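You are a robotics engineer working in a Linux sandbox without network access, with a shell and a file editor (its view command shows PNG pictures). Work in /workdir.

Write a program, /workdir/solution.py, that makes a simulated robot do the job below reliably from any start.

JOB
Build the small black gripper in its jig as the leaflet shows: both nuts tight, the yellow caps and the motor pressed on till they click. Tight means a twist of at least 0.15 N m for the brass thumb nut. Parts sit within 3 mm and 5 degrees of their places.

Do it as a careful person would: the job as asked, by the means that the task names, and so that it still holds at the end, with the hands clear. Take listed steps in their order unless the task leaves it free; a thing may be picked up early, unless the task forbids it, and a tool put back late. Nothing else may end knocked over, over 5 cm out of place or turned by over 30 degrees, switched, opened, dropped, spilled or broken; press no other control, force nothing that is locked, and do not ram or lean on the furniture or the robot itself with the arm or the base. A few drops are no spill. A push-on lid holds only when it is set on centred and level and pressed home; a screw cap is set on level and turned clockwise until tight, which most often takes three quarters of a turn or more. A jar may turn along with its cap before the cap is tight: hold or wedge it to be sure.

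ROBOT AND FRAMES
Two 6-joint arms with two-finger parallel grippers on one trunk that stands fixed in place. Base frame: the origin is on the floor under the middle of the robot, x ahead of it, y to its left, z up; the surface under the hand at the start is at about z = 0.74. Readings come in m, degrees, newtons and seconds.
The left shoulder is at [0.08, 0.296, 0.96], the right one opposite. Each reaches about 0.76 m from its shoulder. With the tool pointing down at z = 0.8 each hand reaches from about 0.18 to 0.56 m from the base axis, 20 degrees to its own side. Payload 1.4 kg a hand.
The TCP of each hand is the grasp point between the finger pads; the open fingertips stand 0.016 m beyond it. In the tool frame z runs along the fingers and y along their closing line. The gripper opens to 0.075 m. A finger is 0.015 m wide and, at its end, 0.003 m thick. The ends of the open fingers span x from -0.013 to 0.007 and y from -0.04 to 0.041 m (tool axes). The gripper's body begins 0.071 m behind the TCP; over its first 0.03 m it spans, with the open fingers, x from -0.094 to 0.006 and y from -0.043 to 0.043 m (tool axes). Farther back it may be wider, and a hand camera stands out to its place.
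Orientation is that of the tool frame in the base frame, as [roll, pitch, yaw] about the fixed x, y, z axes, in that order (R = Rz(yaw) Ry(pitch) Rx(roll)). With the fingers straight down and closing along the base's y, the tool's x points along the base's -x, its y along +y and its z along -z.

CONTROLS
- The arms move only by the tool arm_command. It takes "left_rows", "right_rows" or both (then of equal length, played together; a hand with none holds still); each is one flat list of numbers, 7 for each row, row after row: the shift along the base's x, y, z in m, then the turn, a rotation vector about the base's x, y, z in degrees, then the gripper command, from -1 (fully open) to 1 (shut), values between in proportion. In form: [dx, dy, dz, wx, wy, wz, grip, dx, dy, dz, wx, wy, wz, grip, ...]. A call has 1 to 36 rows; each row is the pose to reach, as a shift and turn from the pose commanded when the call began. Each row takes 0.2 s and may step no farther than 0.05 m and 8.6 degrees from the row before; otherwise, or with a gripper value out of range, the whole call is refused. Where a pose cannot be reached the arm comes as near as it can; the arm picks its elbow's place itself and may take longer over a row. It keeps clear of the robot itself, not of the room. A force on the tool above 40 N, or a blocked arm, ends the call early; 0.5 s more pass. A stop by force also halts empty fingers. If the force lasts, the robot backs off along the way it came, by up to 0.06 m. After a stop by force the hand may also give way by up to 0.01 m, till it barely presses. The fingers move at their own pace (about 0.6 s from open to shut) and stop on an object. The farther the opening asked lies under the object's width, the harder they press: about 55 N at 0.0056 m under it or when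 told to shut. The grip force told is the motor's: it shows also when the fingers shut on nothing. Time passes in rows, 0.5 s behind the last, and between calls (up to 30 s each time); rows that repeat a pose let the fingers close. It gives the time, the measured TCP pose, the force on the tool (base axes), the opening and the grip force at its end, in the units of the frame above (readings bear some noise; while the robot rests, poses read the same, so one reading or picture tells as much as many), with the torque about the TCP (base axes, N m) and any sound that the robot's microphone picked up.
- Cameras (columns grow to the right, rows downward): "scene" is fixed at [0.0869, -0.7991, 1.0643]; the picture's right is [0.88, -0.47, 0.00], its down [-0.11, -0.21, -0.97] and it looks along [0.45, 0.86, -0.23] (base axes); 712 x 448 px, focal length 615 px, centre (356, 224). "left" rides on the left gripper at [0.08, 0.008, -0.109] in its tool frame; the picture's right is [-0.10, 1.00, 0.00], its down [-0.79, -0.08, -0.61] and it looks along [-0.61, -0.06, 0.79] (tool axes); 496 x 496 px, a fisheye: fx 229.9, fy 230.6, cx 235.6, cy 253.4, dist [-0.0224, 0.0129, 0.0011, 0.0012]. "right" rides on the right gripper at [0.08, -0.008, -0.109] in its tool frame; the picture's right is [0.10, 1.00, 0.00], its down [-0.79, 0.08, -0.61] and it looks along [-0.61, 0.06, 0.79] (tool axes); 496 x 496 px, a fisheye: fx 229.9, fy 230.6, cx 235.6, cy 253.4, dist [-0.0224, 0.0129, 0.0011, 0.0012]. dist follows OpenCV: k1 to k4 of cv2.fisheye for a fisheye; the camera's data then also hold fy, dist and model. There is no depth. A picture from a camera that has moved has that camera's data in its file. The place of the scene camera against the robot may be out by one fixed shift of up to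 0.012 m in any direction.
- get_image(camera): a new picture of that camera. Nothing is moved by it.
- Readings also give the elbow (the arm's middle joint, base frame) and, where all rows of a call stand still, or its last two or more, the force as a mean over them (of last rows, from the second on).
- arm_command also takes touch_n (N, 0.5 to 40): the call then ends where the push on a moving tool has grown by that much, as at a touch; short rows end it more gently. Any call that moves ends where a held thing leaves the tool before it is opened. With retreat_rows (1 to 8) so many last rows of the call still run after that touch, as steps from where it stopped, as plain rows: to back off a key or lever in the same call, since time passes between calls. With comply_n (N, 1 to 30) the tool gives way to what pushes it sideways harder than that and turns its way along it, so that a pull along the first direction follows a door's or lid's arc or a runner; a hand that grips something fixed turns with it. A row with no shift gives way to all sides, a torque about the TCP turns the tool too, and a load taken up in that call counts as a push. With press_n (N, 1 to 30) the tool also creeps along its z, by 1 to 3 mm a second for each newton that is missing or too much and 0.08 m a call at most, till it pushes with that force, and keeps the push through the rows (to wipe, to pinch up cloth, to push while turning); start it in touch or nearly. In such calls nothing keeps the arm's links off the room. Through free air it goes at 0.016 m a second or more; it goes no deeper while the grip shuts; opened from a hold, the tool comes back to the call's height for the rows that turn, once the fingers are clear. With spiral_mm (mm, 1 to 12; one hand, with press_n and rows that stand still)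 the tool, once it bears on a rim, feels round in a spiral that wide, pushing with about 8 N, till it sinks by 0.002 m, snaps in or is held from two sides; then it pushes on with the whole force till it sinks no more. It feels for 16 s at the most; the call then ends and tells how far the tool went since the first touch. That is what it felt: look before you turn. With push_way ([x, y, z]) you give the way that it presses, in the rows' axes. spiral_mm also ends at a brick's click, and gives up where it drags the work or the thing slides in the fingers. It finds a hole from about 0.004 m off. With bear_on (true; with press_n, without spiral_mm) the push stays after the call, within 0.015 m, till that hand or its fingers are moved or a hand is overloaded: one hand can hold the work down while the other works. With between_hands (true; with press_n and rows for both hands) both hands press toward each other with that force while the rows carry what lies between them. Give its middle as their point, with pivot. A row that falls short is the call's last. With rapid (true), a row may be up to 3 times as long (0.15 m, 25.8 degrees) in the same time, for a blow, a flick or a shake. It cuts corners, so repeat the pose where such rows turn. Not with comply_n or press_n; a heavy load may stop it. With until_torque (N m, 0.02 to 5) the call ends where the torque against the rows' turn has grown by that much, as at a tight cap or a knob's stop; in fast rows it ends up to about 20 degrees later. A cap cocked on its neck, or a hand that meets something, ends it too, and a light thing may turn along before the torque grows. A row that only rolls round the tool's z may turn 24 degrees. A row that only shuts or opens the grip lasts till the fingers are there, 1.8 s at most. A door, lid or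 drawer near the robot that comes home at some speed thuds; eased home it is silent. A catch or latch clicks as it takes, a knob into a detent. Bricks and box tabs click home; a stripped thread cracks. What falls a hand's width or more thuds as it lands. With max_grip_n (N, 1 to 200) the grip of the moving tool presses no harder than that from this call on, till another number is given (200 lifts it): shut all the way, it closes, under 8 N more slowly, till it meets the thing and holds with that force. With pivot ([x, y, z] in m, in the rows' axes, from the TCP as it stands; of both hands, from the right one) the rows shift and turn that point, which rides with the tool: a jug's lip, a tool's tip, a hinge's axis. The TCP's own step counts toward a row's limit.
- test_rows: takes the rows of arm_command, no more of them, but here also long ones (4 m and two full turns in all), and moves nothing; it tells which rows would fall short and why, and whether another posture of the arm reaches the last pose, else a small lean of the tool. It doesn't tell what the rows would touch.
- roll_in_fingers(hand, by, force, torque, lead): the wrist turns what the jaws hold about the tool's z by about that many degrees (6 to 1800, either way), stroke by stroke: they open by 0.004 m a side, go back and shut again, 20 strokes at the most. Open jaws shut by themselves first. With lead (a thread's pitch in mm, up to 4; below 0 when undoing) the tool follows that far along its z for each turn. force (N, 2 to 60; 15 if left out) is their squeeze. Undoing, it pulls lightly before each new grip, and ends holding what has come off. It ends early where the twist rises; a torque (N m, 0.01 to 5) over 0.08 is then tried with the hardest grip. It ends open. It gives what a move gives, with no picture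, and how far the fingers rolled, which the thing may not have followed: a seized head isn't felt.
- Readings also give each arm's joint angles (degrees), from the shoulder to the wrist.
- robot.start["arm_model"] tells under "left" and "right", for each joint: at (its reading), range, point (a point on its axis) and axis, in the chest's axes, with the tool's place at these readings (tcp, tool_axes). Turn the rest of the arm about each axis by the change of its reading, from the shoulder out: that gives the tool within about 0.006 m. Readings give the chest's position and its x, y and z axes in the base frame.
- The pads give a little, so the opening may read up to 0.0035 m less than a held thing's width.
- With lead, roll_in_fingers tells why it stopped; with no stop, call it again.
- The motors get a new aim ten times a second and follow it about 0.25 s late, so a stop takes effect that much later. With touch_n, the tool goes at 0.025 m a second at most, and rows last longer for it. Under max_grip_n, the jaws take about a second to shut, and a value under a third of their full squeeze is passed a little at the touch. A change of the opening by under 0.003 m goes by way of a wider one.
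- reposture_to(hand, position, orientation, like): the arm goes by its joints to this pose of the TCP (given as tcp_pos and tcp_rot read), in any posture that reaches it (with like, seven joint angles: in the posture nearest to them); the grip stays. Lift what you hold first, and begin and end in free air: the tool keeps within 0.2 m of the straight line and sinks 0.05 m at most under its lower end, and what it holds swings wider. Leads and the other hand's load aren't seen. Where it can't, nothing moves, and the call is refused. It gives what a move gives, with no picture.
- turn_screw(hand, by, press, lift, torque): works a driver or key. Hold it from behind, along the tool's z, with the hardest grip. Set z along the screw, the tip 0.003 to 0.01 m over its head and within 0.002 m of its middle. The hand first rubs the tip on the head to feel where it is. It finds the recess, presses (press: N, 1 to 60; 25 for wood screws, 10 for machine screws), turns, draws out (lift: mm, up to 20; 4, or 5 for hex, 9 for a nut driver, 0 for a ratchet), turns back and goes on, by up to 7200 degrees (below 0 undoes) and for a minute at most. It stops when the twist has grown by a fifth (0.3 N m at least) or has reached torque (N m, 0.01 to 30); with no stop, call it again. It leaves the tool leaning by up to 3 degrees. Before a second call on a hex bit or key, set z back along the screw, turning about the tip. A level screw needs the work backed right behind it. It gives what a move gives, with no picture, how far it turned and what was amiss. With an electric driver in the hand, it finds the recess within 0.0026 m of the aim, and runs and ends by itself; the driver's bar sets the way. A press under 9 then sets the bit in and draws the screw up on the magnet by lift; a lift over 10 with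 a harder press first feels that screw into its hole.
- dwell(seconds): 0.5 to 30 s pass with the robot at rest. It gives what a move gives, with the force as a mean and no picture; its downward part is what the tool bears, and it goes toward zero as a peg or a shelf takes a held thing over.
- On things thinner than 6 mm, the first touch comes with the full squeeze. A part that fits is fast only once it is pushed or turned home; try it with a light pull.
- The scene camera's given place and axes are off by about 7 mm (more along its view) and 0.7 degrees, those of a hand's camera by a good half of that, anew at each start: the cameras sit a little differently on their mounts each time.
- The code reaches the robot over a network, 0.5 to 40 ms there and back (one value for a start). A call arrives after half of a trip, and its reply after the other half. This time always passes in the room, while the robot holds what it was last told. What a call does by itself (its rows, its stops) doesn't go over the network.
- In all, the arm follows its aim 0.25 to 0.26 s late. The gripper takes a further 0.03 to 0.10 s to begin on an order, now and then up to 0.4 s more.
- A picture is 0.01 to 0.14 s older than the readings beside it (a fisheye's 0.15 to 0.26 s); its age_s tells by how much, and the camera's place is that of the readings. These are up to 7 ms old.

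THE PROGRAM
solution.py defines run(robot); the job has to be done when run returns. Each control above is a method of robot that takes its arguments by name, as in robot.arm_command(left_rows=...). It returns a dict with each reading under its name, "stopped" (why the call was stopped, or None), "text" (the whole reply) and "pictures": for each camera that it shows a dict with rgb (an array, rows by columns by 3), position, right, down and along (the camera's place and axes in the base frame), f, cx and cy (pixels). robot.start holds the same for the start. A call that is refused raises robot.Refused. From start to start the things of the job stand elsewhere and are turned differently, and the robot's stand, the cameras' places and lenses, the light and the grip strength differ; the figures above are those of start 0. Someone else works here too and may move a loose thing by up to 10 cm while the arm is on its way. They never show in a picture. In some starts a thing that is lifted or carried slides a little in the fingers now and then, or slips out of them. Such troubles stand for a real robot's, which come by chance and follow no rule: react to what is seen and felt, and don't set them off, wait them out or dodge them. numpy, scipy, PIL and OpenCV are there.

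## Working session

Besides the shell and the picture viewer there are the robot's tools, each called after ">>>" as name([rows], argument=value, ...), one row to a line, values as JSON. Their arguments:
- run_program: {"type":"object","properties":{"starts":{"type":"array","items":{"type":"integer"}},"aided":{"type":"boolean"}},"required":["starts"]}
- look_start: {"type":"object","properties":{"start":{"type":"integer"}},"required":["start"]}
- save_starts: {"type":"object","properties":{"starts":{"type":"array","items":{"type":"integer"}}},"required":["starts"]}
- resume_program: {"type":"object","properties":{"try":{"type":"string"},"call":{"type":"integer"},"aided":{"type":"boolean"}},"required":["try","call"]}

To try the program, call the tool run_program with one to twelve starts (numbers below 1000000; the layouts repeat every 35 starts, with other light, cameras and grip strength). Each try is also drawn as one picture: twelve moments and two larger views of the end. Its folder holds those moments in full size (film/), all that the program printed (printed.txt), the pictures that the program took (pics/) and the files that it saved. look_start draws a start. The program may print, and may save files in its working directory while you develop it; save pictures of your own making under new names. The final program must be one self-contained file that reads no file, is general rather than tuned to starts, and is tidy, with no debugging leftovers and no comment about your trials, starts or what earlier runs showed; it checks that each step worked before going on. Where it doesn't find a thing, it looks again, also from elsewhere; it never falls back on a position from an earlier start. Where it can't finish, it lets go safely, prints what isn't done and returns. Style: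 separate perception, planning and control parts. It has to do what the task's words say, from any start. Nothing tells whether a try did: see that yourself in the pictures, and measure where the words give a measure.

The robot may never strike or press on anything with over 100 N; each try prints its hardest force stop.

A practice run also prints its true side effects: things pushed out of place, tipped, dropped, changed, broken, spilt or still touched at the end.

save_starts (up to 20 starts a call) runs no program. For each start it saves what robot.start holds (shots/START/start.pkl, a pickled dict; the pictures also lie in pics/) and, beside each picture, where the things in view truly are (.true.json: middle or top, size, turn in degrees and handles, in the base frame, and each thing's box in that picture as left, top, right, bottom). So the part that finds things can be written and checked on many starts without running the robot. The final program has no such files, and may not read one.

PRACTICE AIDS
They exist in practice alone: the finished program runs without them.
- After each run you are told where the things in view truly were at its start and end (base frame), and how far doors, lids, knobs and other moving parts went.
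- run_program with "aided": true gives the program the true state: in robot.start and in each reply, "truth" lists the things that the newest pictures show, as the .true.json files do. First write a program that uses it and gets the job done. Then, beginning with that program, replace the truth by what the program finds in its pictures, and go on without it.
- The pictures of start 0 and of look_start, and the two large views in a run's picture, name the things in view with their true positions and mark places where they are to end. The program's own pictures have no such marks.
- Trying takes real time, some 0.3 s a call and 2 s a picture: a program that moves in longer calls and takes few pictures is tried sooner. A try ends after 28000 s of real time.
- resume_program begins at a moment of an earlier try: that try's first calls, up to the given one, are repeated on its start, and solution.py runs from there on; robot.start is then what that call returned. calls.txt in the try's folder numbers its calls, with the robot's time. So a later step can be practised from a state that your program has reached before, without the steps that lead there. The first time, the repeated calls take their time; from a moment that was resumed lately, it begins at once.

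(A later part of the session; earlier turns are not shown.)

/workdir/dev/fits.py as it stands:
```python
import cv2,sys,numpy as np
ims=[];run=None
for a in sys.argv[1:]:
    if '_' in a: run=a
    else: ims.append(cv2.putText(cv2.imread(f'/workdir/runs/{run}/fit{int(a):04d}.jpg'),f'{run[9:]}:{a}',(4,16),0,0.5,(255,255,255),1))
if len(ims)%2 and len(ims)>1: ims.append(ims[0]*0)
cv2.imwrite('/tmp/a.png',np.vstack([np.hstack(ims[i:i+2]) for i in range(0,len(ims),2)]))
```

>>> run_program(starts=[0,36,37,38,39,42,43,47,50,51,52,54], aided=true)

```text
start 0: the program ran to its end; ended at 1041 s after 593 calls; force stops 0; side effects: grip nut0 is still touched; picture: runs/024_start0/film.png
truly, at the start (base frame, m): gripper body middle [0.536, 0.123, 0.758], turned 13.0 degrees; brass gear link middle [0.484, 0.366, 0.752], turned -152.0 degrees; idler link middle [0.516, 0.219, 0.752], turned 177.0 degrees; left gripper finger middle [0.291, 0.037, 0.753], turned 92.0 degrees; finger pad middle [0.569, 0.315, 0.748], turned 148.0 degrees; steel gear link middle [0.56, -0.334, 0.752], turned 36.0 degrees; idler link middle [0.427, -0.251, 0.752], turned 6.0 degrees; right gripper finger middle [0.429, -0.172, 0.753], turned -69.0 degrees; finger pad middle [0.529, -0.176, 0.748], turned 38.0 degrees; drive pinion middle [0.348, 0.14, 0.751], turned 93.0 degrees; gear sensor middle [0.355, 0.1, 0.744], turned 176.0 degrees; gripper cover middle [0.298, -0.115, 0.743], turned 46.0 degrees; pin cap middle [0.365, 0.329, 0.746], turned 79.0 degrees; pin cap middle [0.53, 0.29, 0.746], turned -152.0 degrees; brass thumb nut middle [0.439, -0.344, 0.748], turned 112.0 degrees; pin cap middle [0.584, -0.16, 0.746], turned -115.0 degrees
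truly, at the end (base frame, m): gripper body middle [0.466, -0.014, 0.767], turned -90.0 degrees; brass gear link middle [0.489, 0.014, 0.77], turned 50.0 degrees; idler link middle [0.517, -0.039, 0.77], turned -51.0 degrees; left gripper finger middle [0.544, 0.02, 0.779], turned -90.0 degrees; finger pad middle [0.574, 0.007, 0.782], turned 89.0 degrees; steel gear link middle [0.489, -0.043, 0.77], turned -51.0 degrees; idler link middle [0.517, 0.009, 0.77], turned 49.0 degrees; right gripper finger middle [0.543, -0.05, 0.779], turned -90.0 degrees; finger pad middle [0.573, -0.036, 0.782], turned 90.0 degrees; drive pinion middle [0.453, 0.002, 0.769], turned 18.0 degrees; gripper cover middle [0.476, -0.014, 0.77], turned -90.0 degrees; pin cap middle [0.507, 0.034, 0.781], turned 29.0 degrees; pin cap middle [0.531, 0.025, 0.781], turned 137.0 degrees; brass thumb nut middle [0.451, 0.032, 0.781], turned 96.0 degrees; pin cap middle [0.506, -0.063, 0.781], turned -125.0 degrees; pin cap middle [0.53, -0.055, 0.781], turned 170.0 degrees
part slipped out of the fingers")
<run_path>.Dropped: the part slipped out of the fingers

real 1719 cpu 26

start 36: the program ran to its end; ended at 1422 s after 770 calls; force stops 0; side effects: none; picture: runs/024_start36/film.png
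truly, at the start (base frame, m): gripper body middle [0.429, 0.178, 0.757], turned -89.0 degrees; brass gear link middle [0.353, 0.04, 0.752], turned -56.0 degrees; idler link middle [0.543, 0.133, 0.752], turned 121.0 degrees; left gripper finger middle [0.625, 0.186, 0.753], turned 169.0 degrees; finger pad middle [0.491, 0.291, 0.748], turned 34.0 degrees; steel gear link middle [0.342, -0.191, 0.752], turned 155.0 degrees; idler link middle [0.334, -0.435, 0.752], turned 91.0 degrees; right gripper finger middle [0.541, -0.442, 0.753], turned 151.0 degrees; finger pad middle [0.525, -0.246, 0.748], turned 47.0 degrees; drive pinion middle [0.235, 0.437, 0.751], turned 161.0 degrees; gear sensor middle [0.591, 0.34, 0.744], turned 37.0 degrees; gripper cover middle [0.257, -0.298, 0.743], turned -172.0 degrees; pin cap middle [0.349, 0.331, 0.746], turned 60.0 degrees; pin cap middle [0.543, 0.292, 0.746], turned 39.0 degrees; brass thumb nut middle [0.432, -0.182, 0.748], turned 58.0 degrees; pin cap middle [0.457, -0.375, 0.746], turned 79.0 degrees
truly, at the end (base frame, m): gripper body middle [0.466, -0.015, 0.767], turned -90.0 degrees; brass gear link middle [0.49, 0.013, 0.77], turned 49.0 degrees; idler link middle [0.517, -0.039, 0.77], turned -50.0 degrees; left gripper finger middle [0.544, 0.019, 0.779], turned -91.0 degrees; finger pad middle [0.574, 0.005, 0.782], turned 90.0 degrees; steel gear link middle [0.489, -0.043, 0.77], turned -50.0 degrees; idler link middle [0.517, 0.009, 0.77], turned 48.0 degrees; right gripper finger middle [0.543, -0.05, 0.779], turned -90.0 degrees; finger pad middle [0.573, -0.036, 0.782], turned 91.0 degrees; drive pinion middle [0.453, 0.002, 0.769], turned -91.0 degrees; gripper cover middle [0.475, -0.015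, 0.77], turned -90.0 degrees; pin cap middle [0.506, -0.063, 0.781], turned -68.0 degrees; brass thumb nut middle [0.451, 0.031, 0.781], turned 42.0 degrees; pin cap middle [0.53, -0.055, 0.781], turned 89.0 degrees; pin cap middle [0.507, 0.033, 0.781], turned -117.0 degrees; brass thumb nut middle [0.451, -0.061, 0.781], turned 14.0 degrees
part slipped out of the fingers")
<run_path>.Dropped: the part slipped out of the fingers

real 2564 cpu 30

start 37: the program ran to its end; ended at 1207 s after 673 calls; force stops 0; side effects: none; picture: runs/024_start37/film.png
truly, at the start (base frame, m): gripper body middle [0.595, 0.289, 0.757], turned -128.0 degrees; brass gear link middle [0.381, 0.348, 0.752], turned -3.0 degrees; idler link middle [0.45, 0.569, 0.752], turned -166.0 degrees; left gripper finger middle [0.66, 0.492, 0.753], turned 36.0 degrees; finger pad middle [0.3, 0.158, 0.748], turned 165.0 degrees; steel gear link middle [0.5, -0.196, 0.752], turned 56.0 degrees; idler link middle [0.393, -0.034, 0.752], turned 29.0 degrees; right gripper finger middle [0.49, -0.082, 0.753], turned -93.0 degrees; finger pad middle [0.602, -0.095, 0.748], turned 158.0 degrees; drive pinion middle [0.384, 0.135, 0.751], turned -116.0 degrees; gear sensor middle [0.419, 0.397, 0.744], turned -48.0 degrees; gripper cover middle [0.339, -0.357, 0.743], turned 80.0 degrees; pin cap middle [0.492, 0.488, 0.746], turned 157.0 degrees; pin cap middle [0.262, 0.354, 0.746], turned -153.0 degrees; brass thumb nut middle [0.289, -0.086, 0.748], turned -83.0 degrees; pin cap middle [0.431, -0.14, 0.746], turned -103.0 degrees
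truly, at the end (base frame, m): gripper body middle [0.516, 0.086, 0.767], turned -90.0 degrees; brass gear link middle [0.539, 0.114, 0.77], turned 49.0 degrees; idler link middle [0.567, 0.061, 0.77], turned -51.0 degrees; left gripper finger middle [0.594, 0.12, 0.779], turned -92.0 degrees; finger pad middle [0.623, 0.105, 0.782], turned -91.0 degrees; steel gear link middle [0.539, 0.058, 0.77], turned -51.0 degrees; idler link middle [0.567, 0.11, 0.77], turned 49.0 degrees; right gripper finger middle [0.593, 0.05, 0.779], turned -92.0 degrees; finger pad middle [0.624, 0.062, 0.782], turned 89.0 degrees; drive pinion middle [0.503, 0.102, 0.769], turned 162.0 degrees; gripper cover middle [0.525, 0.086, 0.77], turned -90.0 degrees; pin cap middle [0.557, 0.134, 0.781], turned 106.0 degrees; pin cap middle [0.556, 0.037, 0.781], turned 96.0 degrees; brass thumb nut middle [0.501, 0.132, 0.781], turned -81.0 degrees; pin cap middle [0.581, 0.126, 0.781], turned -96.0 degrees; pin cap middle [0.58, 0.045, 0.781], turned -171.0 degrees
part slipped out of the fingers")
<run_path>.Dropped: the part slipped out of the fingers

real 2034 cpu 28

start 38: the program ran to its end; ended at 707 s after 430 calls; force stops 0; side effects: none; picture: runs/024_start38/film.png
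truly, at the start (base frame, m): gripper body middle [0.614, 0.124, 0.757], turned -163.0 degrees; brass gear link middle [0.508, 0.383, 0.752], turned 45.0 degrees; idler link middle [0.594, 0.356, 0.752], turned -50.0 degrees; left gripper finger middle [0.366, 0.259, 0.753], turned 171.0 degrees; finger pad middle [0.349, 0.36, 0.748], turned 33.0 degrees; steel gear link middle [0.477, -0.353, 0.752], turned -150.0 degrees; idler link middle [0.262, -0.323, 0.752], turned -36.0 degrees; right gripper finger middle [0.528, -0.255, 0.753], turned 38.0 degrees; finger pad middle [0.616, -0.182, 0.748], turned 154.0 degrees; drive pinion middle [0.475, 0.134, 0.751], turned -9.0 degrees; gear sensor middle [0.36, -0.062, 0.744], turned -123.0 degrees; gripper cover middle [0.336, -0.164, 0.743], turned 133.0 degrees; pin cap middle [0.222, 0.182, 0.746], turned -176.0 degrees; pin cap middle [0.397, 0.329, 0.746], turned 179.0 degrees; brass thumb nut middle [0.605, -0.37, 0.748], turned 98.0 degrees; pin cap middle [0.368, 0.023, 0.746], turned 5.0 degrees
truly, at the end (base frame, m): gripper body middle [0.466, -0.014, 0.767], turned -90.0 degrees; brass gear link middle [0.49, 0.013, 0.77], turned 49.0 degrees; idler link middle [0.517, 0.01, 0.77], turned 49.0 degrees; left gripper finger middle [0.544, 0.02, 0.779], turned -90.0 degrees; finger pad middle [0.349, 0.36, 0.748], turned 33.0 degrees; steel gear link middle [0.489, -0.043, 0.77], turned -51.0 degrees; idler link middle [0.517, -0.039, 0.77], turned -52.0 degrees; right gripper finger middle [0.543, -0.05, 0.779], turned -91.0 degrees; finger pad middle [0.616, -0.182, 0.748], turned 154.0 degrees; drive pinion middle [0.454, 0.002, 0.769], turned -54.0 degrees; gear sensor middle [0.451, -0.032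, 0.762], turned -91.0 degrees; gripper cover middle [0.336, -0.164, 0.743], turned 133.0 degrees; pin cap middle [0.222, 0.182, 0.746], turned -176.0 degrees; pin cap middle [0.531, 0.026, 0.781], turned 150.0 degrees; brass thumb nut middle [0.605, -0.37, 0.748], turned 98.0 degrees; pin cap middle [0.507, 0.033, 0.781], turned -45.0 degrees
y", line 1886, in set_on
    assert cost < np.inf
           ^^^^^^^^^^^^^
AssertionError

real 888 cpu 23

start 39: the program ran to its end; ended at 925 s after 507 calls; force stops 0; side effects: grip cap00 is still touched; grip gear0 is still touched; picture: runs/024_start39/film.png
truly, at the start (base frame, m): gripper body middle [0.433, 0.225, 0.757], turned -151.0 degrees; brass gear link middle [0.622, 0.446, 0.752], turned 180.0 degrees; idler link middle [0.585, 0.355, 0.752], turned -45.0 degrees; left gripper finger middle [0.47, 0.423, 0.753], turned 33.0 degrees; finger pad middle [0.583, 0.284, 0.748], turned -112.0 degrees; steel gear link middle [0.521, -0.234, 0.752], turned 158.0 degrees; idler link middle [0.637, -0.276, 0.752], turned 123.0 degrees; right gripper finger middle [0.313, -0.205, 0.753], turned 160.0 degrees; finger pad middle [0.508, -0.09, 0.748], turned -11.0 degrees; drive pinion middle [0.388, 0.366, 0.751], turned 76.0 degrees; gear sensor middle [0.331, 0.462, 0.744], turned 70.0 degrees; gripper cover middle [0.285, -0.067, 0.743], turned -57.0 degrees; pin cap middle [0.286, 0.28, 0.746], turned 142.0 degrees; pin cap middle [0.566, 0.231, 0.746], turned 105.0 degrees; brass thumb nut middle [0.327, 0.11, 0.748], turned -136.0 degrees; pin cap middle [0.449, -0.054, 0.746], turned -109.0 degrees
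truly, at the end (base frame, m): gripper body middle [0.466, 0.086, 0.767], turned -90.0 degrees; brass gear link middle [0.482, 0.117, 0.77], turned 79.0 degrees; idler link middle [0.516, 0.11, 0.771], turned 50.0 degrees; left gripper finger middle [0.54, 0.123, 0.784], turned -91.0 degrees; finger pad middle [0.583, 0.284, 0.748], turned -112.0 degrees; steel gear link middle [0.489, 0.057, 0.77], turned -51.0 degrees; idler link middle [0.517, 0.061, 0.77], turned -51.0 degrees; right gripper finger middle [0.543, 0.05, 0.779], turned -89.0 degrees; finger pad middle [0.508, -0.09, 0.748], turned -11.0 degrees; drive pinion middle [0.453, 0.102, 0.769], turned -22.0 degrees; gear sensor middle [0.451, 0.068, 0.762], turned 89.0 degrees; gripper cover middle [0.285, -0.067, 0.743], turned -57.0 degrees; pin cap middle [0.498, 0.133, 0.775], turned 72.0 degrees; pin cap middle [0.528, 0.128, 0.783], turned 31.0 degrees; brass thumb nut middle [0.327, 0.11, 0.748], turned -136.0 degrees; pin cap middle [0.452, -0.057, 0.746], turned -109.0 degrees
, line 1903, in set_on
    assert len(avoid) < 3
           ^^^^^^^^^^^^^^
AssertionError

real 1368 cpu 24

start 42: the program ran to its end; ended at 1235 s after 685 calls; force stops 0; side effects: grip nut0 is still touched; picture: runs/024_start42/film.png
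truly, at the start (base frame, m): gripper body middle [0.448, 0.271, 0.758], turned -97.0 degrees; brass gear link middle [0.625, 0.407, 0.752], turned -90.0 degrees; idler link middle [0.424, 0.184, 0.752], turned 171.0 degrees; left gripper finger middle [0.561, 0.55, 0.753], turned 3.0 degrees; finger pad middle [0.358, 0.449, 0.748], turned 132.0 degrees; steel gear link middle [0.372, 0.094, 0.752], turned 103.0 degrees; idler link middle [0.255, -0.06, 0.752], turned 67.0 degrees; right gripper finger middle [0.563, -0.265, 0.753], turned -131.0 degrees; finger pad middle [0.375, -0.066, 0.748], turned 1.0 degrees; drive pinion middle [0.354, 0.395, 0.751], turned -66.0 degrees; gear sensor middle [0.63, 0.137, 0.744], turned -136.0 degrees; gripper cover middle [0.439, -0.239, 0.743], turned -91.0 degrees; pin cap middle [0.292, 0.386, 0.746], turned 14.0 degrees; pin cap middle [0.294, 0.202, 0.746], turned 166.0 degrees; brass thumb nut middle [0.437, -0.092, 0.748], turned -121.0 degrees; pin cap middle [0.336, -0.228, 0.746], turned -110.0 degrees
truly, at the end (base frame, m): gripper body middle [0.466, 0.085, 0.767], turned -90.0 degrees; brass gear link middle [0.489, 0.113, 0.77], turned 49.0 degrees; idler link middle [0.517, 0.061, 0.77], turned -51.0 degrees; left gripper finger middle [0.544, 0.119, 0.779], turned -91.0 degrees; finger pad middle [0.573, 0.064, 0.782], turned 89.0 degrees; steel gear link middle [0.489, 0.057, 0.77], turned -50.0 degrees; idler link middle [0.517, 0.109, 0.77], turned 49.0 degrees; right gripper finger middle [0.543, 0.05, 0.779], turned -90.0 degrees; finger pad middle [0.573, 0.105, 0.782], turned 89.0 degrees; drive pinion middle [0.453, 0.101, 0.769], turned -165.0 degrees; gear sensor middle [0.45, 0.067,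 0.762], turned -90.0 degrees; gripper cover middle [0.476, 0.085, 0.77], turned -90.0 degrees; pin cap middle [0.531, 0.125, 0.781], turned -136.0 degrees; pin cap middle [0.507, 0.133, 0.781], turned 119.0 degrees; brass thumb nut middle [0.451, 0.131, 0.781], turned 167.0 degrees; pin cap middle [0.506, 0.037, 0.781], turned -78.0 degrees
part slipped out of the fingers")
<run_path>.Dropped: the part slipped out of the fingers

real 2007 cpu 29

start 43: the program ran to its end; ended at 522 s after 299 calls; force stops 0; side effects: none; picture: runs/024_start43/film.png
truly, at the start (base frame, m): gripper body middle [0.597, 0.274, 0.757], turned -83.0 degrees; brass gear link middle [0.491, 0.351, 0.752], turned -92.0 degrees; idler link middle [0.411, 0.365, 0.752], turned -31.0 degrees; left gripper finger middle [0.671, 0.516, 0.753], turned -108.0 degrees; finger pad middle [0.546, 0.426, 0.748], turned -94.0 degrees; steel gear link middle [0.458, -0.179, 0.752], turned -52.0 degrees; idler link middle [0.556, -0.065, 0.752], turned -130.0 degrees; right gripper finger middle [0.588, -0.297, 0.753], turned 71.0 degrees; finger pad middle [0.385, -0.173, 0.748], turned -150.0 degrees; drive pinion middle [0.431, 0.173, 0.751], turned 44.0 degrees; gear sensor middle [0.46, -0.071, 0.744], turned -129.0 degrees; gripper cover middle [0.601, -0.184, 0.743], turned -1.0 degrees; pin cap middle [0.457, 0.255, 0.746], turned -97.0 degrees; pin cap middle [0.405, 0.469, 0.746], turned 165.0 degrees; brass thumb nut middle [0.361, -0.299, 0.748], turned -100.0 degrees; pin cap middle [0.395, -0.023, 0.746], turned 167.0 degrees
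truly, at the end (base frame, m): gripper body middle [0.516, 0.086, 0.767], turned -91.0 degrees; brass gear link middle [0.54, 0.113, 0.77], turned 51.0 degrees; idler link middle [0.567, 0.109, 0.77], turned 50.0 degrees; finger pad middle [0.546, 0.426, 0.748], turned -94.0 degrees; steel gear link middle [0.539, 0.057, 0.77], turned -52.0 degrees; idler link middle [0.567, 0.062, 0.77], turned -49.0 degrees; right gripper finger middle [0.588, -0.297, 0.753], turned 71.0 degrees; finger pad middle [0.385, -0.173, 0.748], turned -150.0 degrees; drive pinion middle [0.504, 0.102, 0.769], turned 9.0 degrees; gear sensor middle [0.501, 0.068, 0.762], turned -91.0 degrees; gripper cover middle [0.601, -0.184, 0.743], turned -1.0 degrees; pin cap middle [0.457, 0.255, 0.746], turned -97.0 degrees; brass thumb nut middle [0.361, -0.299, 0.748], turned -100.0 degrees; pin cap middle [0.395, -0.023, 0.746], turned 167.0 degrees; pin cap middle [0.596, -0.365, 0.746], turned -161.0 degrees; brass thumb nut middle [0.663, -0.079, 0.748], turned -170.0 degrees
y", line 1886, in set_on
    assert cost < np.inf
           ^^^^^^^^^^^^^
AssertionError

real 664 cpu 20

start 47: the program ran to its end; ended at 1116 s after 641 calls; force stops 0; side effects: none; picture: runs/024_start47/film.png
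truly, at the start (base frame, m): gripper body middle [0.673, 0.159, 0.757], turned 138.0 degrees; brass gear link middle [0.63, 0.331, 0.752], turned -149.0 degrees; idler link middle [0.367, 0.137, 0.752], turned 75.0 degrees; left gripper finger middle [0.657, 0.472, 0.753], turned -106.0 degrees; finger pad middle [0.554, 0.299, 0.748], turned 158.0 degrees; steel gear link middle [0.493, -0.165, 0.752], turned -10.0 degrees; idler link middle [0.474, -0.243, 0.752], turned 3.0 degrees; right gripper finger middle [0.664, -0.09, 0.753], turned 72.0 degrees; finger pad middle [0.358, 0.01, 0.748], turned 110.0 degrees; drive pinion middle [0.446, 0.297, 0.751], turned -133.0 degrees; gear sensor middle [0.503, 0.357, 0.744], turned -15.0 degrees; gripper cover middle [0.34, -0.135, 0.743], turned -123.0 degrees; pin cap middle [0.416, 0.099, 0.746], turned 62.0 degrees; pin cap middle [0.524, 0.227, 0.746], turned 7.0 degrees; brass thumb nut middle [0.639, -0.176, 0.748], turned -101.0 degrees; pin cap middle [0.647, -0.273, 0.746], turned -111.0 degrees
truly, at the end (base frame, m): gripper body middle [0.516, 0.036, 0.767], turned -90.0 degrees; brass gear link middle [0.539, 0.064, 0.77], turned 49.0 degrees; idler link middle [0.567, 0.06, 0.77], turned 49.0 degrees; left gripper finger middle [0.594, 0.069, 0.779], turned -92.0 degrees; finger pad middle [0.623, 0.015, 0.782], turned 89.0 degrees; steel gear link middle [0.539, 0.008, 0.77], turned -51.0 degrees; idler link middle [0.567, 0.011, 0.77], turned -51.0 degrees; right gripper finger middle [0.593, 0.0, 0.779], turned -90.0 degrees; finger pad middle [0.623, 0.054, 0.782], turned 89.0 degrees; drive pinion middle [0.503, 0.052, 0.769], turned 161.0 degrees; gripper cover middle [0.525, 0.036,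 0.77], turned -90.0 degrees; pin cap middle [0.581, 0.075, 0.781], turned 29.0 degrees; pin cap middle [0.557, 0.084, 0.781], turned -24.0 degrees; brass thumb nut middle [0.639, -0.176, 0.748], turned -101.0 degrees; pin cap middle [0.556, -0.013, 0.781], turned -101.0 degrees; pin cap middle [0.58, -0.005, 0.781], turned 84.0 degrees
part slipped out of the fingers")
<run_path>.Dropped: the part slipped out of the fingers

real 1850 cpu 28

start 50: the program ran to its end; ended at 1906 s after 963 calls; force stops 0; side effects: none; picture: runs/024_start50/film.png
truly, at the start (base frame, m): gripper body middle [0.612, 0.27, 0.757], turned -103.0 degrees; brass gear link middle [0.728, 0.346, 0.752], turned 137.0 degrees; idler link middle [0.43, 0.196, 0.752], turned -158.0 degrees; left gripper finger middle [0.612, 0.135, 0.753], turned -8.0 degrees; finger pad middle [0.374, 0.039, 0.748], turned 54.0 degrees; steel gear link middle [0.295, -0.285, 0.752], turned -84.0 degrees; idler link middle [0.338, -0.016, 0.752], turned 48.0 degrees; right gripper finger middle [0.41, -0.252, 0.753], turned -162.0 degrees; finger pad middle [0.676, -0.172, 0.748], turned -23.0 degrees; drive pinion middle [0.335, 0.091, 0.751], turned 145.0 degrees; gear sensor middle [0.524, 0.274, 0.744], turned -132.0 degrees; gripper cover middle [0.528, -0.156, 0.743], turned 3.0 degrees; pin cap middle [0.518, 0.456, 0.746], turned -167.0 degrees; pin cap middle [0.408, 0.263, 0.746], turned -86.0 degrees; brass thumb nut middle [0.681, 0.056, 0.748], turned -13.0 degrees; pin cap middle [0.7, -0.419, 0.746], turned 64.0 degrees
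truly, at the end (base frame, m): gripper body middle [0.516, -0.015, 0.767], turned -90.0 degrees; brass gear link middle [0.539, 0.013, 0.77], turned 50.0 degrees; idler link middle [0.567, -0.04, 0.77], turned -50.0 degrees; left gripper finger middle [0.593, 0.019, 0.779], turned -92.0 degrees; finger pad middle [0.623, 0.004, 0.782], turned 90.0 degrees; steel gear link middle [0.539, -0.043, 0.77], turned -50.0 degrees; idler link middle [0.567, 0.009, 0.77], turned 50.0 degrees; right gripper finger middle [0.594, -0.051, 0.779], turned -92.0 degrees; finger pad middle [0.624, -0.039, 0.782], turned -91.0 degrees; drive pinion middle [0.503, 0.001, 0.769], turned 90.0 degrees; gripper cover middle [0.525, -0.016, 0.77], turned -90.0 degrees; pin cap middle [0.58, 0.025, 0.781], turned 160.0 degrees; pin cap middle [0.556, 0.033, 0.781], turned -116.0 degrees; brass thumb nut middle [0.681, 0.056, 0.748], turned -13.0 degrees; pin cap middle [0.556, -0.064, 0.781], turned 74.0 degrees; pin cap middle [0.581, -0.056, 0.781], turned 164.0 degrees
part slipped out of the fingers")
<run_path>.Dropped: the part slipped out of the fingers

real 3260 cpu 31

start 51: the program ran to its end; ended at 2461 s after 1242 calls; force stops 0; side effects: none; picture: runs/024_start51/film.png
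truly, at the start (base frame, m): gripper body middle [0.638, 0.175, 0.757], turned 163.0 degrees; brass gear link middle [0.385, 0.178, 0.752], turned -72.0 degrees; idler link middle [0.465, 0.176, 0.752], turned 70.0 degrees; left gripper finger middle [0.578, 0.418, 0.753], turned -63.0 degrees; finger pad middle [0.276, 0.186, 0.748], turned 45.0 degrees; steel gear link middle [0.537, -0.248, 0.752], turned -117.0 degrees; idler link middle [0.383, -0.38, 0.752], turned 64.0 degrees; right gripper finger middle [0.544, -0.397, 0.753], turned 93.0 degrees; finger pad middle [0.515, -0.155, 0.748], turned -85.0 degrees; drive pinion middle [0.337, 0.021, 0.751], turned 152.0 degrees; gear sensor middle [0.491, -0.1, 0.744], turned 25.0 degrees; gripper cover middle [0.752, -0.177, 0.743], turned 100.0 degrees; pin cap middle [0.484, 0.246, 0.746], turned 72.0 degrees; pin cap middle [0.555, 0.352, 0.746], turned 4.0 degrees; brass thumb nut middle [0.419, 0.015, 0.748], turned -10.0 degrees; pin cap middle [0.573, -0.154, 0.746], turned 62.0 degrees
truly, at the end (base frame, m): gripper body middle [0.516, 0.035, 0.767], turned -91.0 degrees; brass gear link middle [0.54, 0.063, 0.77], turned 51.0 degrees; idler link middle [0.568, 0.011, 0.77], turned -48.0 degrees; left gripper finger middle [0.593, 0.069, 0.779], turned -92.0 degrees; finger pad middle [0.623, 0.054, 0.782], turned 90.0 degrees; steel gear link middle [0.54, 0.007, 0.77], turned -49.0 degrees; idler link middle [0.567, 0.059, 0.77], turned 51.0 degrees; right gripper finger middle [0.595, 0.0, 0.779], turned -91.0 degrees; finger pad middle [0.625, 0.014, 0.782], turned -91.0 degrees; drive pinion middle [0.469, 0.066, 0.761], turned -142.0 degrees; gear sensor middle [0.501, 0.017, 0.762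], turned -91.0 degrees; gripper cover middle [0.526, 0.035, 0.77], turned -91.0 degrees; pin cap middle [0.581, 0.075, 0.781], turned 20.0 degrees; pin cap middle [0.557, 0.084, 0.781], turned -46.0 degrees; brass thumb nut middle [0.503, 0.081, 0.781], turned -113.0 degrees; pin cap middle [0.557, -0.014, 0.781], turned 91.0 degrees
part slipped out of the fingers")
<run_path>.Dropped: the part slipped out of the fingers

real 4586 cpu 34

start 52: the program ran to its end; ended at 1199 s after 669 calls; force stops 0; side effects: none; picture: runs/024_start52/film.png
truly, at the start (base frame, m): gripper body middle [0.551, 0.21, 0.758], turned -90.0 degrees; brass gear link middle [0.361, 0.11, 0.752], turned -173.0 degrees; idler link middle [0.658, 0.173, 0.752], turned -160.0 degrees; left gripper finger middle [0.452, 0.409, 0.753], turned 178.0 degrees; finger pad middle [0.659, 0.346, 0.748], turned 101.0 degrees; steel gear link middle [0.732, -0.198, 0.752], turned 173.0 degrees; idler link middle [0.633, -0.111, 0.752], turned -103.0 degrees; right gripper finger middle [0.452, -0.119, 0.753], turned 13.0 degrees; finger pad middle [0.539, -0.147, 0.748], turned -150.0 degrees; drive pinion middle [0.649, 0.277, 0.751], turned 45.0 degrees; gear sensor middle [0.481, 0.479, 0.744], turned 165.0 degrees; gripper cover middle [0.368, -0.371, 0.743], turned -156.0 degrees; pin cap middle [0.532, 0.442, 0.746], turned -20.0 degrees; pin cap middle [0.386, 0.271, 0.746], turned -14.0 degrees; brass thumb nut middle [0.577, -0.238, 0.748], turned 88.0 degrees; pin cap middle [0.536, -0.292, 0.746], turned -148.0 degrees
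truly, at the end (base frame, m): gripper body middle [0.516, 0.036, 0.767], turned -90.0 degrees; brass gear link middle [0.539, 0.064, 0.77], turned 48.0 degrees; idler link middle [0.567, 0.059, 0.77], turned 48.0 degrees; left gripper finger middle [0.595, 0.07, 0.779], turned -91.0 degrees; finger pad middle [0.625, 0.055, 0.782], turned 89.0 degrees; steel gear link middle [0.539, 0.008, 0.77], turned -50.0 degrees; idler link middle [0.566, 0.012, 0.77], turned -51.0 degrees; right gripper finger middle [0.593, 0.001, 0.779], turned -90.0 degrees; finger pad middle [0.623, 0.015, 0.782], turned 88.0 degrees; drive pinion middle [0.503, 0.052, 0.769], turned -54.0 degrees; gripper cover middle [0.525, 0.036, 0.77], turned -91.0 degrees; pin cap middle [0.557, 0.084, 0.781], turned -71.0 degrees; pin cap middle [0.581, 0.075, 0.781], turned -46.0 degrees; brass thumb nut middle [0.577, -0.238, 0.748], turned 88.0 degrees; pin cap middle [0.556, -0.013, 0.781], turned -137.0 degrees; pin cap middle [0.58, -0.005, 0.781], turned 85.0 degrees
part slipped out of the fingers")
<run_path>.Dropped: the part slipped out of the fingers

real 1993 cpu 29

start 54: the program ran to its end; ended at 1692 s after 901 calls; force stops 0; side effects: none; picture: runs/024_start54/film.png
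truly, at the start (base frame, m): gripper body middle [0.578, 0.137, 0.758], turned -85.0 degrees; brass gear link middle [0.638, 0.299, 0.752], turned -97.0 degrees; idler link middle [0.683, 0.168, 0.752], turned -90.0 degrees; left gripper finger middle [0.412, 0.261, 0.753], turned -67.0 degrees; finger pad middle [0.47, 0.365, 0.748], turned 174.0 degrees; steel gear link middle [0.532, -0.234, 0.752], turned -136.0 degrees; idler link middle [0.388, -0.35, 0.752], turned 98.0 degrees; right gripper finger middle [0.651, -0.47, 0.753], turned -71.0 degrees; finger pad middle [0.411, -0.498, 0.748], turned 58.0 degrees; drive pinion middle [0.371, 0.007, 0.751], turned -126.0 degrees; gear sensor middle [0.562, 0.231, 0.744], turned 170.0 degrees; gripper cover middle [0.495, -0.392, 0.743], turned 162.0 degrees; pin cap middle [0.401, 0.322, 0.746], turned -24.0 degrees; pin cap middle [0.521, 0.304, 0.746], turned 93.0 degrees; brass thumb nut middle [0.334, -0.224, 0.748], turned 103.0 degrees; pin cap middle [0.391, -0.067, 0.746], turned 178.0 degrees
truly, at the end (base frame, m): gripper body middle [0.517, -0.065, 0.767], turned -91.0 degrees; brass gear link middle [0.54, -0.038, 0.77], turned 50.0 degrees; idler link middle [0.567, -0.09, 0.77], turned -49.0 degrees; left gripper finger middle [0.594, -0.032, 0.779], turned -91.0 degrees; finger pad middle [0.625, -0.087, 0.782], turned -90.0 degrees; idler link middle [0.567, -0.042, 0.77], turned 50.0 degrees; right gripper finger middle [0.594, -0.101, 0.779], turned -91.0 degrees; finger pad middle [0.623, -0.046, 0.782], turned 90.0 degrees; drive pinion middle [0.504, -0.049, 0.769], turned -131.0 degrees; gear sensor middle [0.5, -0.084, 0.762], turned 89.0 degrees; gripper cover middle [0.526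, -0.066, 0.77], turned -91.0 degrees; pin cap middle [0.557, -0.114, 0.781], turned -37.0 degrees; pin cap middle [0.581, -0.105, 0.781], turned 83.0 degrees; brass thumb nut middle [0.503, -0.019, 0.781], turned 84.0 degrees; pin cap middle [0.581, -0.026, 0.781], turned -176.0 degrees; pin cap middle [0.557, -0.018, 0.781], turned 178.0 degrees
raise RuntimeError("the nut does not get tight")
RuntimeError: the nut does not get tight

real 2930 cpu 31
```

```bash
cd /workdir; for s in 0 36 47 ; do echo "--- $s"; W=110 dev/lg 024_start$s | grep -v "^[0-9]* \(hover\|touch\|floor\|watch\|shut\)" | awk '/== left nut/{p=1} p' | awk '/ turn /{printf "%s ", $3; last=$0; next} {if(last){print "\n" last; last=""}; print}' | tail -22; done
```

```text
--- 0
488 == left nut right 23.50 17.00 True 1.09
506 stir 3.00 1.50 1.50 [.7 -.9 -.2 .1 .3 -.1]
506 peck [0 0 0] [-1.0 -.4 -3.3] [.5 -1.0 -.2]
507 stir -1.00 1.50 1.00 [-.4 .9 .1 .2 .4 .1]
508 first .08
513 seated [0 .4 -2.0 .4 .3 -.1] .61 TRUE [-.1 .4 0 68.3 0]
513 stroke left 10.00 182
516 seated [.3 -.1 -2.2 .4 -.2 -.2] .60 TRUE [.1 .2 0 168.3 0]
.03 .10 .04 .06 .03 .06 .05 .02 -.00 -.01 .07 .05 
587 turn .05 21.80 16.40 [-1.8 2.8 -.7 .6 .9 1.0]
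593 [t=1041] stopped in row 13 (left hand): the held thing left the tool; the commanded pose is now the measur
593 Traceback (most recent call last):
--- 36
570 seated [.2 -.7 -1.2 .7 0 -.2] .59 TRUE [4.0 1.4 0 115.1 0]
.07 .03 .05 .05 .05 .08 .08 .04 .06 .07 .07 .08 .14 .20 
653 turn .20 21.70 18.00 [1.4 -1.0 0 -.2 -.2 2.1]
657 tighten 9.00 -.00 21.70
658 tighten 6.00 .10 21.40
659 tighten 3.00 .26 21.40
660 tighten .00 .26 21.40
661 tighten -3.00 .39 21.40
664 seated [.2 .1 -1.5 .5 .3 -.1] .69 TRUE [3.6 2.4 0 131.1 0]
665 SAVED left nut t=1185
665 == right nut right 23.50 10.00 True 1.00
683 stir 3.00 1.50 1.50 [0 .2 -.6 -.1 .2 -.1]
683 peck [0 0 0] [0 .9 -.4] [-.1 .2 -.6]
684 stir -1.00 1.50 1.00 [.1 -.7 -1.3 -.1 .1 -.1]
685 first .15
690 seated [-.3 -.5 -2.4 1.0 -.6 0] .59 TRUE [4.1 93.6 -6.0 71.1 0]
690 stroke right 10.00 182
692 seated [.4 -.2 -2.4 -.7 -.1 -.2] .61 TRUE [3.8 93.1 -6.0 131.1 0]
.04 .05 .06 .07 .10 .01 .05 .03 .06 .05 .06 .10 .05 
769 turn .05 9.60 .00 [13.0 7.9 .8 1.3 -2.5 .6]
770 [t=1422] stopped in row 1 (right hand): the held thing left the tool; the commanded pose is now the measur
770 Traceback (most recent call last):
--- 47
537 == left nut left 23.50 10.00 True 1.00
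554 stir 3.00 1.50 1.50 [-1.2 .1 -2.2 .1 .4 -.2]
554 peck [0 0 0] [-.2 -.6 -.9] [-.9 -.9 -2.2]
555 stir -1.00 1.50 1.00 [.3 .3 -1.5 -.1 0 .1]
556 first .03
561 seated [-.6 -.1 -1.2 .5 -.6 -.1] .68 TRUE [144.1 -259.4 -39.0 -51.2 0]
561 stroke left 10.00 182
563 seated [.6 -.4 -1.7 0 -.4 -.2] .57 TRUE [144.0 -259.2 -39.0 -11.2 0]
.04 .06 .01 .07 .02 .03 -.00 .02 .00 -.02 .04 .04 -.01 
640 turn -.01 6.50 .10 [15.0 -7.5 1.6 -1.8 -2.9 .2]
641 [t=1116] stopped in row 1 (left hand): the held thing left the tool; the commanded pose is now the measure
641 Traceback (most recent call last):
```

```bash
cd /workdir && cat > dev/sm.py <<'EOF'
import sys,re,glob
for d in sorted(sum([glob.glob(f'/workdir/runs/{a}*') for a in sys.argv[1:]],[])):
    out=[];n=0;first=None
    for l in open(d+'/log.txt'):
        w=l.split()
        if len(w)<2: continue
        if w[1]=='==':
            m=re.match(r'\s*\d+ == (.*) (left|right) ([\d.]+) (-?[\d.]+) (\w+)',l)
            out.append(' '+''.join(x[0] for x in m[1].split()[:-1])+m[1].split()[-1][:3].title()+('' if m[5]=='True' else '>'))
        elif w[1]=='peck': out.append('.')
        elif w[1]=='setback': out.append('[%s@%s]'%(' '.join(w[-2:]),w[0]))
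        elif w[1]=='SAVED' and w[2]=='dropped': out.append('[DROP@%s]'%w[0])
        elif w[1]=='NOTE': out.append('[%s@%s]'%(' '.join(w[2:]),w[0]))
        elif 'heard' in l and 'snap' not in l: out.append('{%s@%s}'%(l.split('heard: ')[1].split()[0],w[0]))
        elif re.match(r'\S*(Error|Dropped|Setback)',w[0]): out.append(' !'+l[:50].strip())
    print(d.split('start')[1]+':',re.sub(r'\.+',lambda m:'' if len(m[0])==1 else str(len(m[0])),''.join(out)))
EOF
python dev/sm.py 024
```

```text
0:  Bod> Bod lgLin rgLin liLin riLin> riLin Sen Pin lFin> lFin rFin liCap lgCap2 riCap rgCap lPad rPad Cov lNut !<run_path>Dropped: the part slipped out of the fi
36:  Bod lgLin rgLin liLin> liLin riLin> riLin Sen Pin5 lFin> lFin[been moved@287] lFin rFin liCap lgCap2 riCap2 rgCap4 lPad rPad Cov> Cov lNut2 rNut !<run_path>Dropped: the part slipped out of the fi
37:  Bod lgLin rgLin> rgLin liLin riLin> riLin Sen Pin17 lFin> lFin rFin liCap lgCap riCap rgCap lPad rPad>[been moved@500] rPad2 Cov> Cov lNut !<run_path>Dropped: the part slipped out of the fi
38:  Bod lgLin rgLin liLin> liLin[been moved@147] liLin riLin> riLin Sen Pin6 lFin> lFin rFin> rFin liCap lgCap riCap rgCap>
39:  Bod lgLin> lgLin rgLin>[been moved@117] rgLin> rgLin liLin riLin> riLin Sen Pin13 lFin rFin7 liCap2 lgCap[go down@445] lgCap[go down@476] lgCap{pop@507}[go down@507] !<run_path>Setback: the part does not go down
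42:  Bod lgLin> lgLin rgLin> rgLin liLin riLin>[been moved@181] riLin> riLin2 Sen2 Pin12 lFin rFin3 liCap lgCap riCap rgCap lPad rPad Cov> Cov[DROP@551] Cov2 lNut !<run_path>Dropped: the part slipped out of the fi
43:  Bod[DROP@54] Bod lgLin rgLin liLin2 riLin> riLin Sen[been moved@212] Sen Pin11 lFin>
47:  Bod> Bod lgLin> lgLin rgLin> rgLin liLin riLin> riLin Sen Pin lFin4 rFin> rFin liCap lgCap2 riCap rgCap lPad rPad Cov lNut !<run_path>Dropped: the part slipped out of the fi
50:  Bod lgLin> lgLin rgLin2 liLin riLin> riLin Sen2 Pin17 lFin> lFin rFin25[go on@474] rFin25[go on@596] rFin liCap lgCap riCap2 rgCap lPad4 rPad> rPad Cov> Cov lNut !<run_path>Dropped: the part slipped out of the fi
51:  Bod> Bod lgLin rgLin> rgLin liLin riLin Sen Pin[been moved@232] Pin21 lFin rFin> rFin liCap2 lgCap riCap rgCap lPad> lPad rPad[go down@562] rPad25 Cov> Cov lNut25[go on@851] lNut25[go on@974] lNut2 rNut !<run_path>Dropped: the part slipped out of the fi
52:  Bod lgLin rgLin>[DROP@102] rgLin> rgLin liLin> liLin riLin Sen Pin lFin> lFin rFin> rFin liCap lgCap riCap2 rgCap lPad5 rPad> rPad Cov lNut3 !<run_path>Dropped: the part slipped out of the fi
54:  Bod lgLin> lgLin rgLin liLin> liLin riLin> riLin Sen> Sen Pin9 lFin rFin> rFin25[go on@465] rFin2 liCap3 lgCap riCap> riCap rgCap> rgCap lPad rPad> rPad2 Cov lNut2 !RuntimeError: the nut does not get tight
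```

```bash
cd /workdir && cat > dev/st <<'EOF'
#!/bin/bash
# st RUN label
dev/lg $1 | awk -v L="== $2" '/ == /{p=index($0,L)>0} p' | grep -v "^[0-9]* \(touch\|SAVED\)"
EOF
chmod +x dev/st; for s in 37 39 51; do echo "-- $s"; W=170 dev/st 024_start$s pinion | grep -v "hover\|floor" | awk '/ stir [0-9]/{gsub(/[][]/,""); printf "(%s %s %s y%s) ", $6,$7,$8,$11; next} / peck /{next} {print}'; done
```

```text
-- 37
222 == pinion left 8.00 10.00 True 1.00
231 shut 7.50 [0 0 .3 0 -.3 .1] [4.3 -.4 .5 0 -.4 1.1] .52 TRUE [7.9 4.1 -1.4 -1.1 0]
235 watch [4.0 -.1 .5 0 -.7 4.5] .44 TRUE [11.7 7.1 -.5 -4.1 1.0] seat [.7 .1 0] cam [0 -.9 .7]
237 watch [4.3 -.3 .5 0 -.5 2.6] .48 TRUE [11.9 7.3 -.6 -2.6 0] seat [.9 .2 0] cam [.1 -.6 .4]
(1.2 -.1 8.1 y-.1) (1.8 -.8 8.0 y-.3) (2.0 -.1 8.4 y-.3) (1.5 -.7 8.2 y-.4) (.9 -1.5 7.2 y-.4) (2.7 -.6 8.1 y-.4) (1.9 -1.0 7.3 y-.2) (1.8 -.7 7.9 y-.5) (1.5 -.2 8.0 y-.1) (1.8 -1.2 7.5 y-.4) (1.5 -1.0 8.2 y-.2) (1.3 -.5 7.6 y-.4) (1.2 -.8 7.9 y-.1) (3.5 -1.2 8.2 y-.2) (1.4 -.7 7.4 y-.4) (0 .1 7.3 y-.1) (.8 -.9 1.3 y-.3) 304 stir -1.00 1.50 1.00 [.2 .4 .5 .1 0 0]
309 seated [-.3 -.4 1.5 -1.1 -.2 -.1] .43 TRUE [11.1 2.8 .2 .3 0]
-- 39
250 == pinion left 8.00 10.00 True 1.00
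259 shut 7.60 [1.6 0 1.5 0 -.2 -.3] [3.6 -.5 1.7 -.1 -.3 .6] .49 TRUE [-4.6 -3.3 -.5 -1.9 0]
263 watch [4.0 .1 1.9 0 .7 2.7] .38 TRUE [-4.6 .6 -1.2 -3.7 0] seat [0 .6 0] cam [-.6 -.3 -.3]
265 watch [3.7 -.1 1.7 0 -.3 2.8] .46 TRUE [-4.1 .1 -.5 -3.7 1.0] seat [-.1 .5 0] cam [-.9 -.7 -.1]
(.9 -1.5 8.1 y-.4) (.4 0 8.9 y-.3) (1.7 -1.1 8.0 y-.4) (-.9 0 8.7 y0) (1.3 -.2 7.4 y-.3) (1.1 -.2 7.7 y-.2) (1.4 -1.3 7.4 y-.4) (.1 -.3 8.7 y-.3) (-.1 .3 7.8 y-.1) (-.5 -.5 8.8 y-.2) (.6 -.1 7.7 y-.2) (1.0 -1.0 7.5 y-.4) (-.4 0 1.2 y-.2) 316 stir -1.00 1.50 1.00 [-.5 .1 -.1 -.1 .2 0]
321 seated [-.6 -.2 .3 -.8 .3 -1.1] .44 TRUE [-3.9 -3.6 .2 -1.5 0]
-- 51
225 == pinion left 8.00 17.00 True 1.09
232 search [(array([288.6, 90.4, 748.0]), np.float64(.5055215332080599))]
232 setback the part has been moved
232 == pinion left 8.00 17.00 True 1.09
241 shut 7.30 [-1.0 0 -.1 0 .2 0] [0 -.7 .1 -.1 .2 .9] .42 TRUE [-5.2 13.9 0 .8 1.0]
245 watch [.2 -1.1 0 -.1 -.1 .7] .41 TRUE [-9.0 19.2 -.4 2.2 0] seat [-.4 -.5 0] cam [.6 -.9 1.6]
247 watch [0 -.8 0 0 -.2 1.8] .46 TRUE [-9.2 18.8 1.1 .9 0] seat [.3 -.1 0] cam [.1 -.6 .4]
(2.5 -.3 5.9 y.1) (2.6 -1.4 6.5 y-.2) (3.2 -.6 6.7 y-.1) (2.2 -.7 5.9 y-.1) (1.7 -.4 6.2 y-.3) (2.6 -1.3 6.5 y-.1) (1.8 -1.7 6.3 y.1) (2.8 -1.1 6.7 y0) (2.4 -.4 6.9 y-.1) (1.8 -.7 6.6 y-.2) (2.4 -1.2 6.9 y-.3) (2.3 -.8 6.5 y-.1) (1.9 -1.0 6.2 y-.2) (2.7 -1.7 7.0 y.1) (1.4 -1.4 6.5 y-.2) (2.1 -.5 7.0 y-.3) (1.7 -1.0 6.4 y-.1) (3.1 -1.7 6.3 y-.3) (3.1 -.9 6.4 y-.3) (1.9 -1.0 5.9 y-.5) (.7 .3 -.5 y-.4) 330 stir -1.00 1.50 1.00 [.1 -.1 -.6 .1 -.1 0]
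335 seated [.8 .4 -2.1 .1 -.1 -1.3] .20 TRUE [-10.0 24.3 .2 3.8 0]
```

```bash
cd /workdir && python dev/fits.py 024_start37 231 237 309 024_start51 241 247 335
```

```text
(no output)
```

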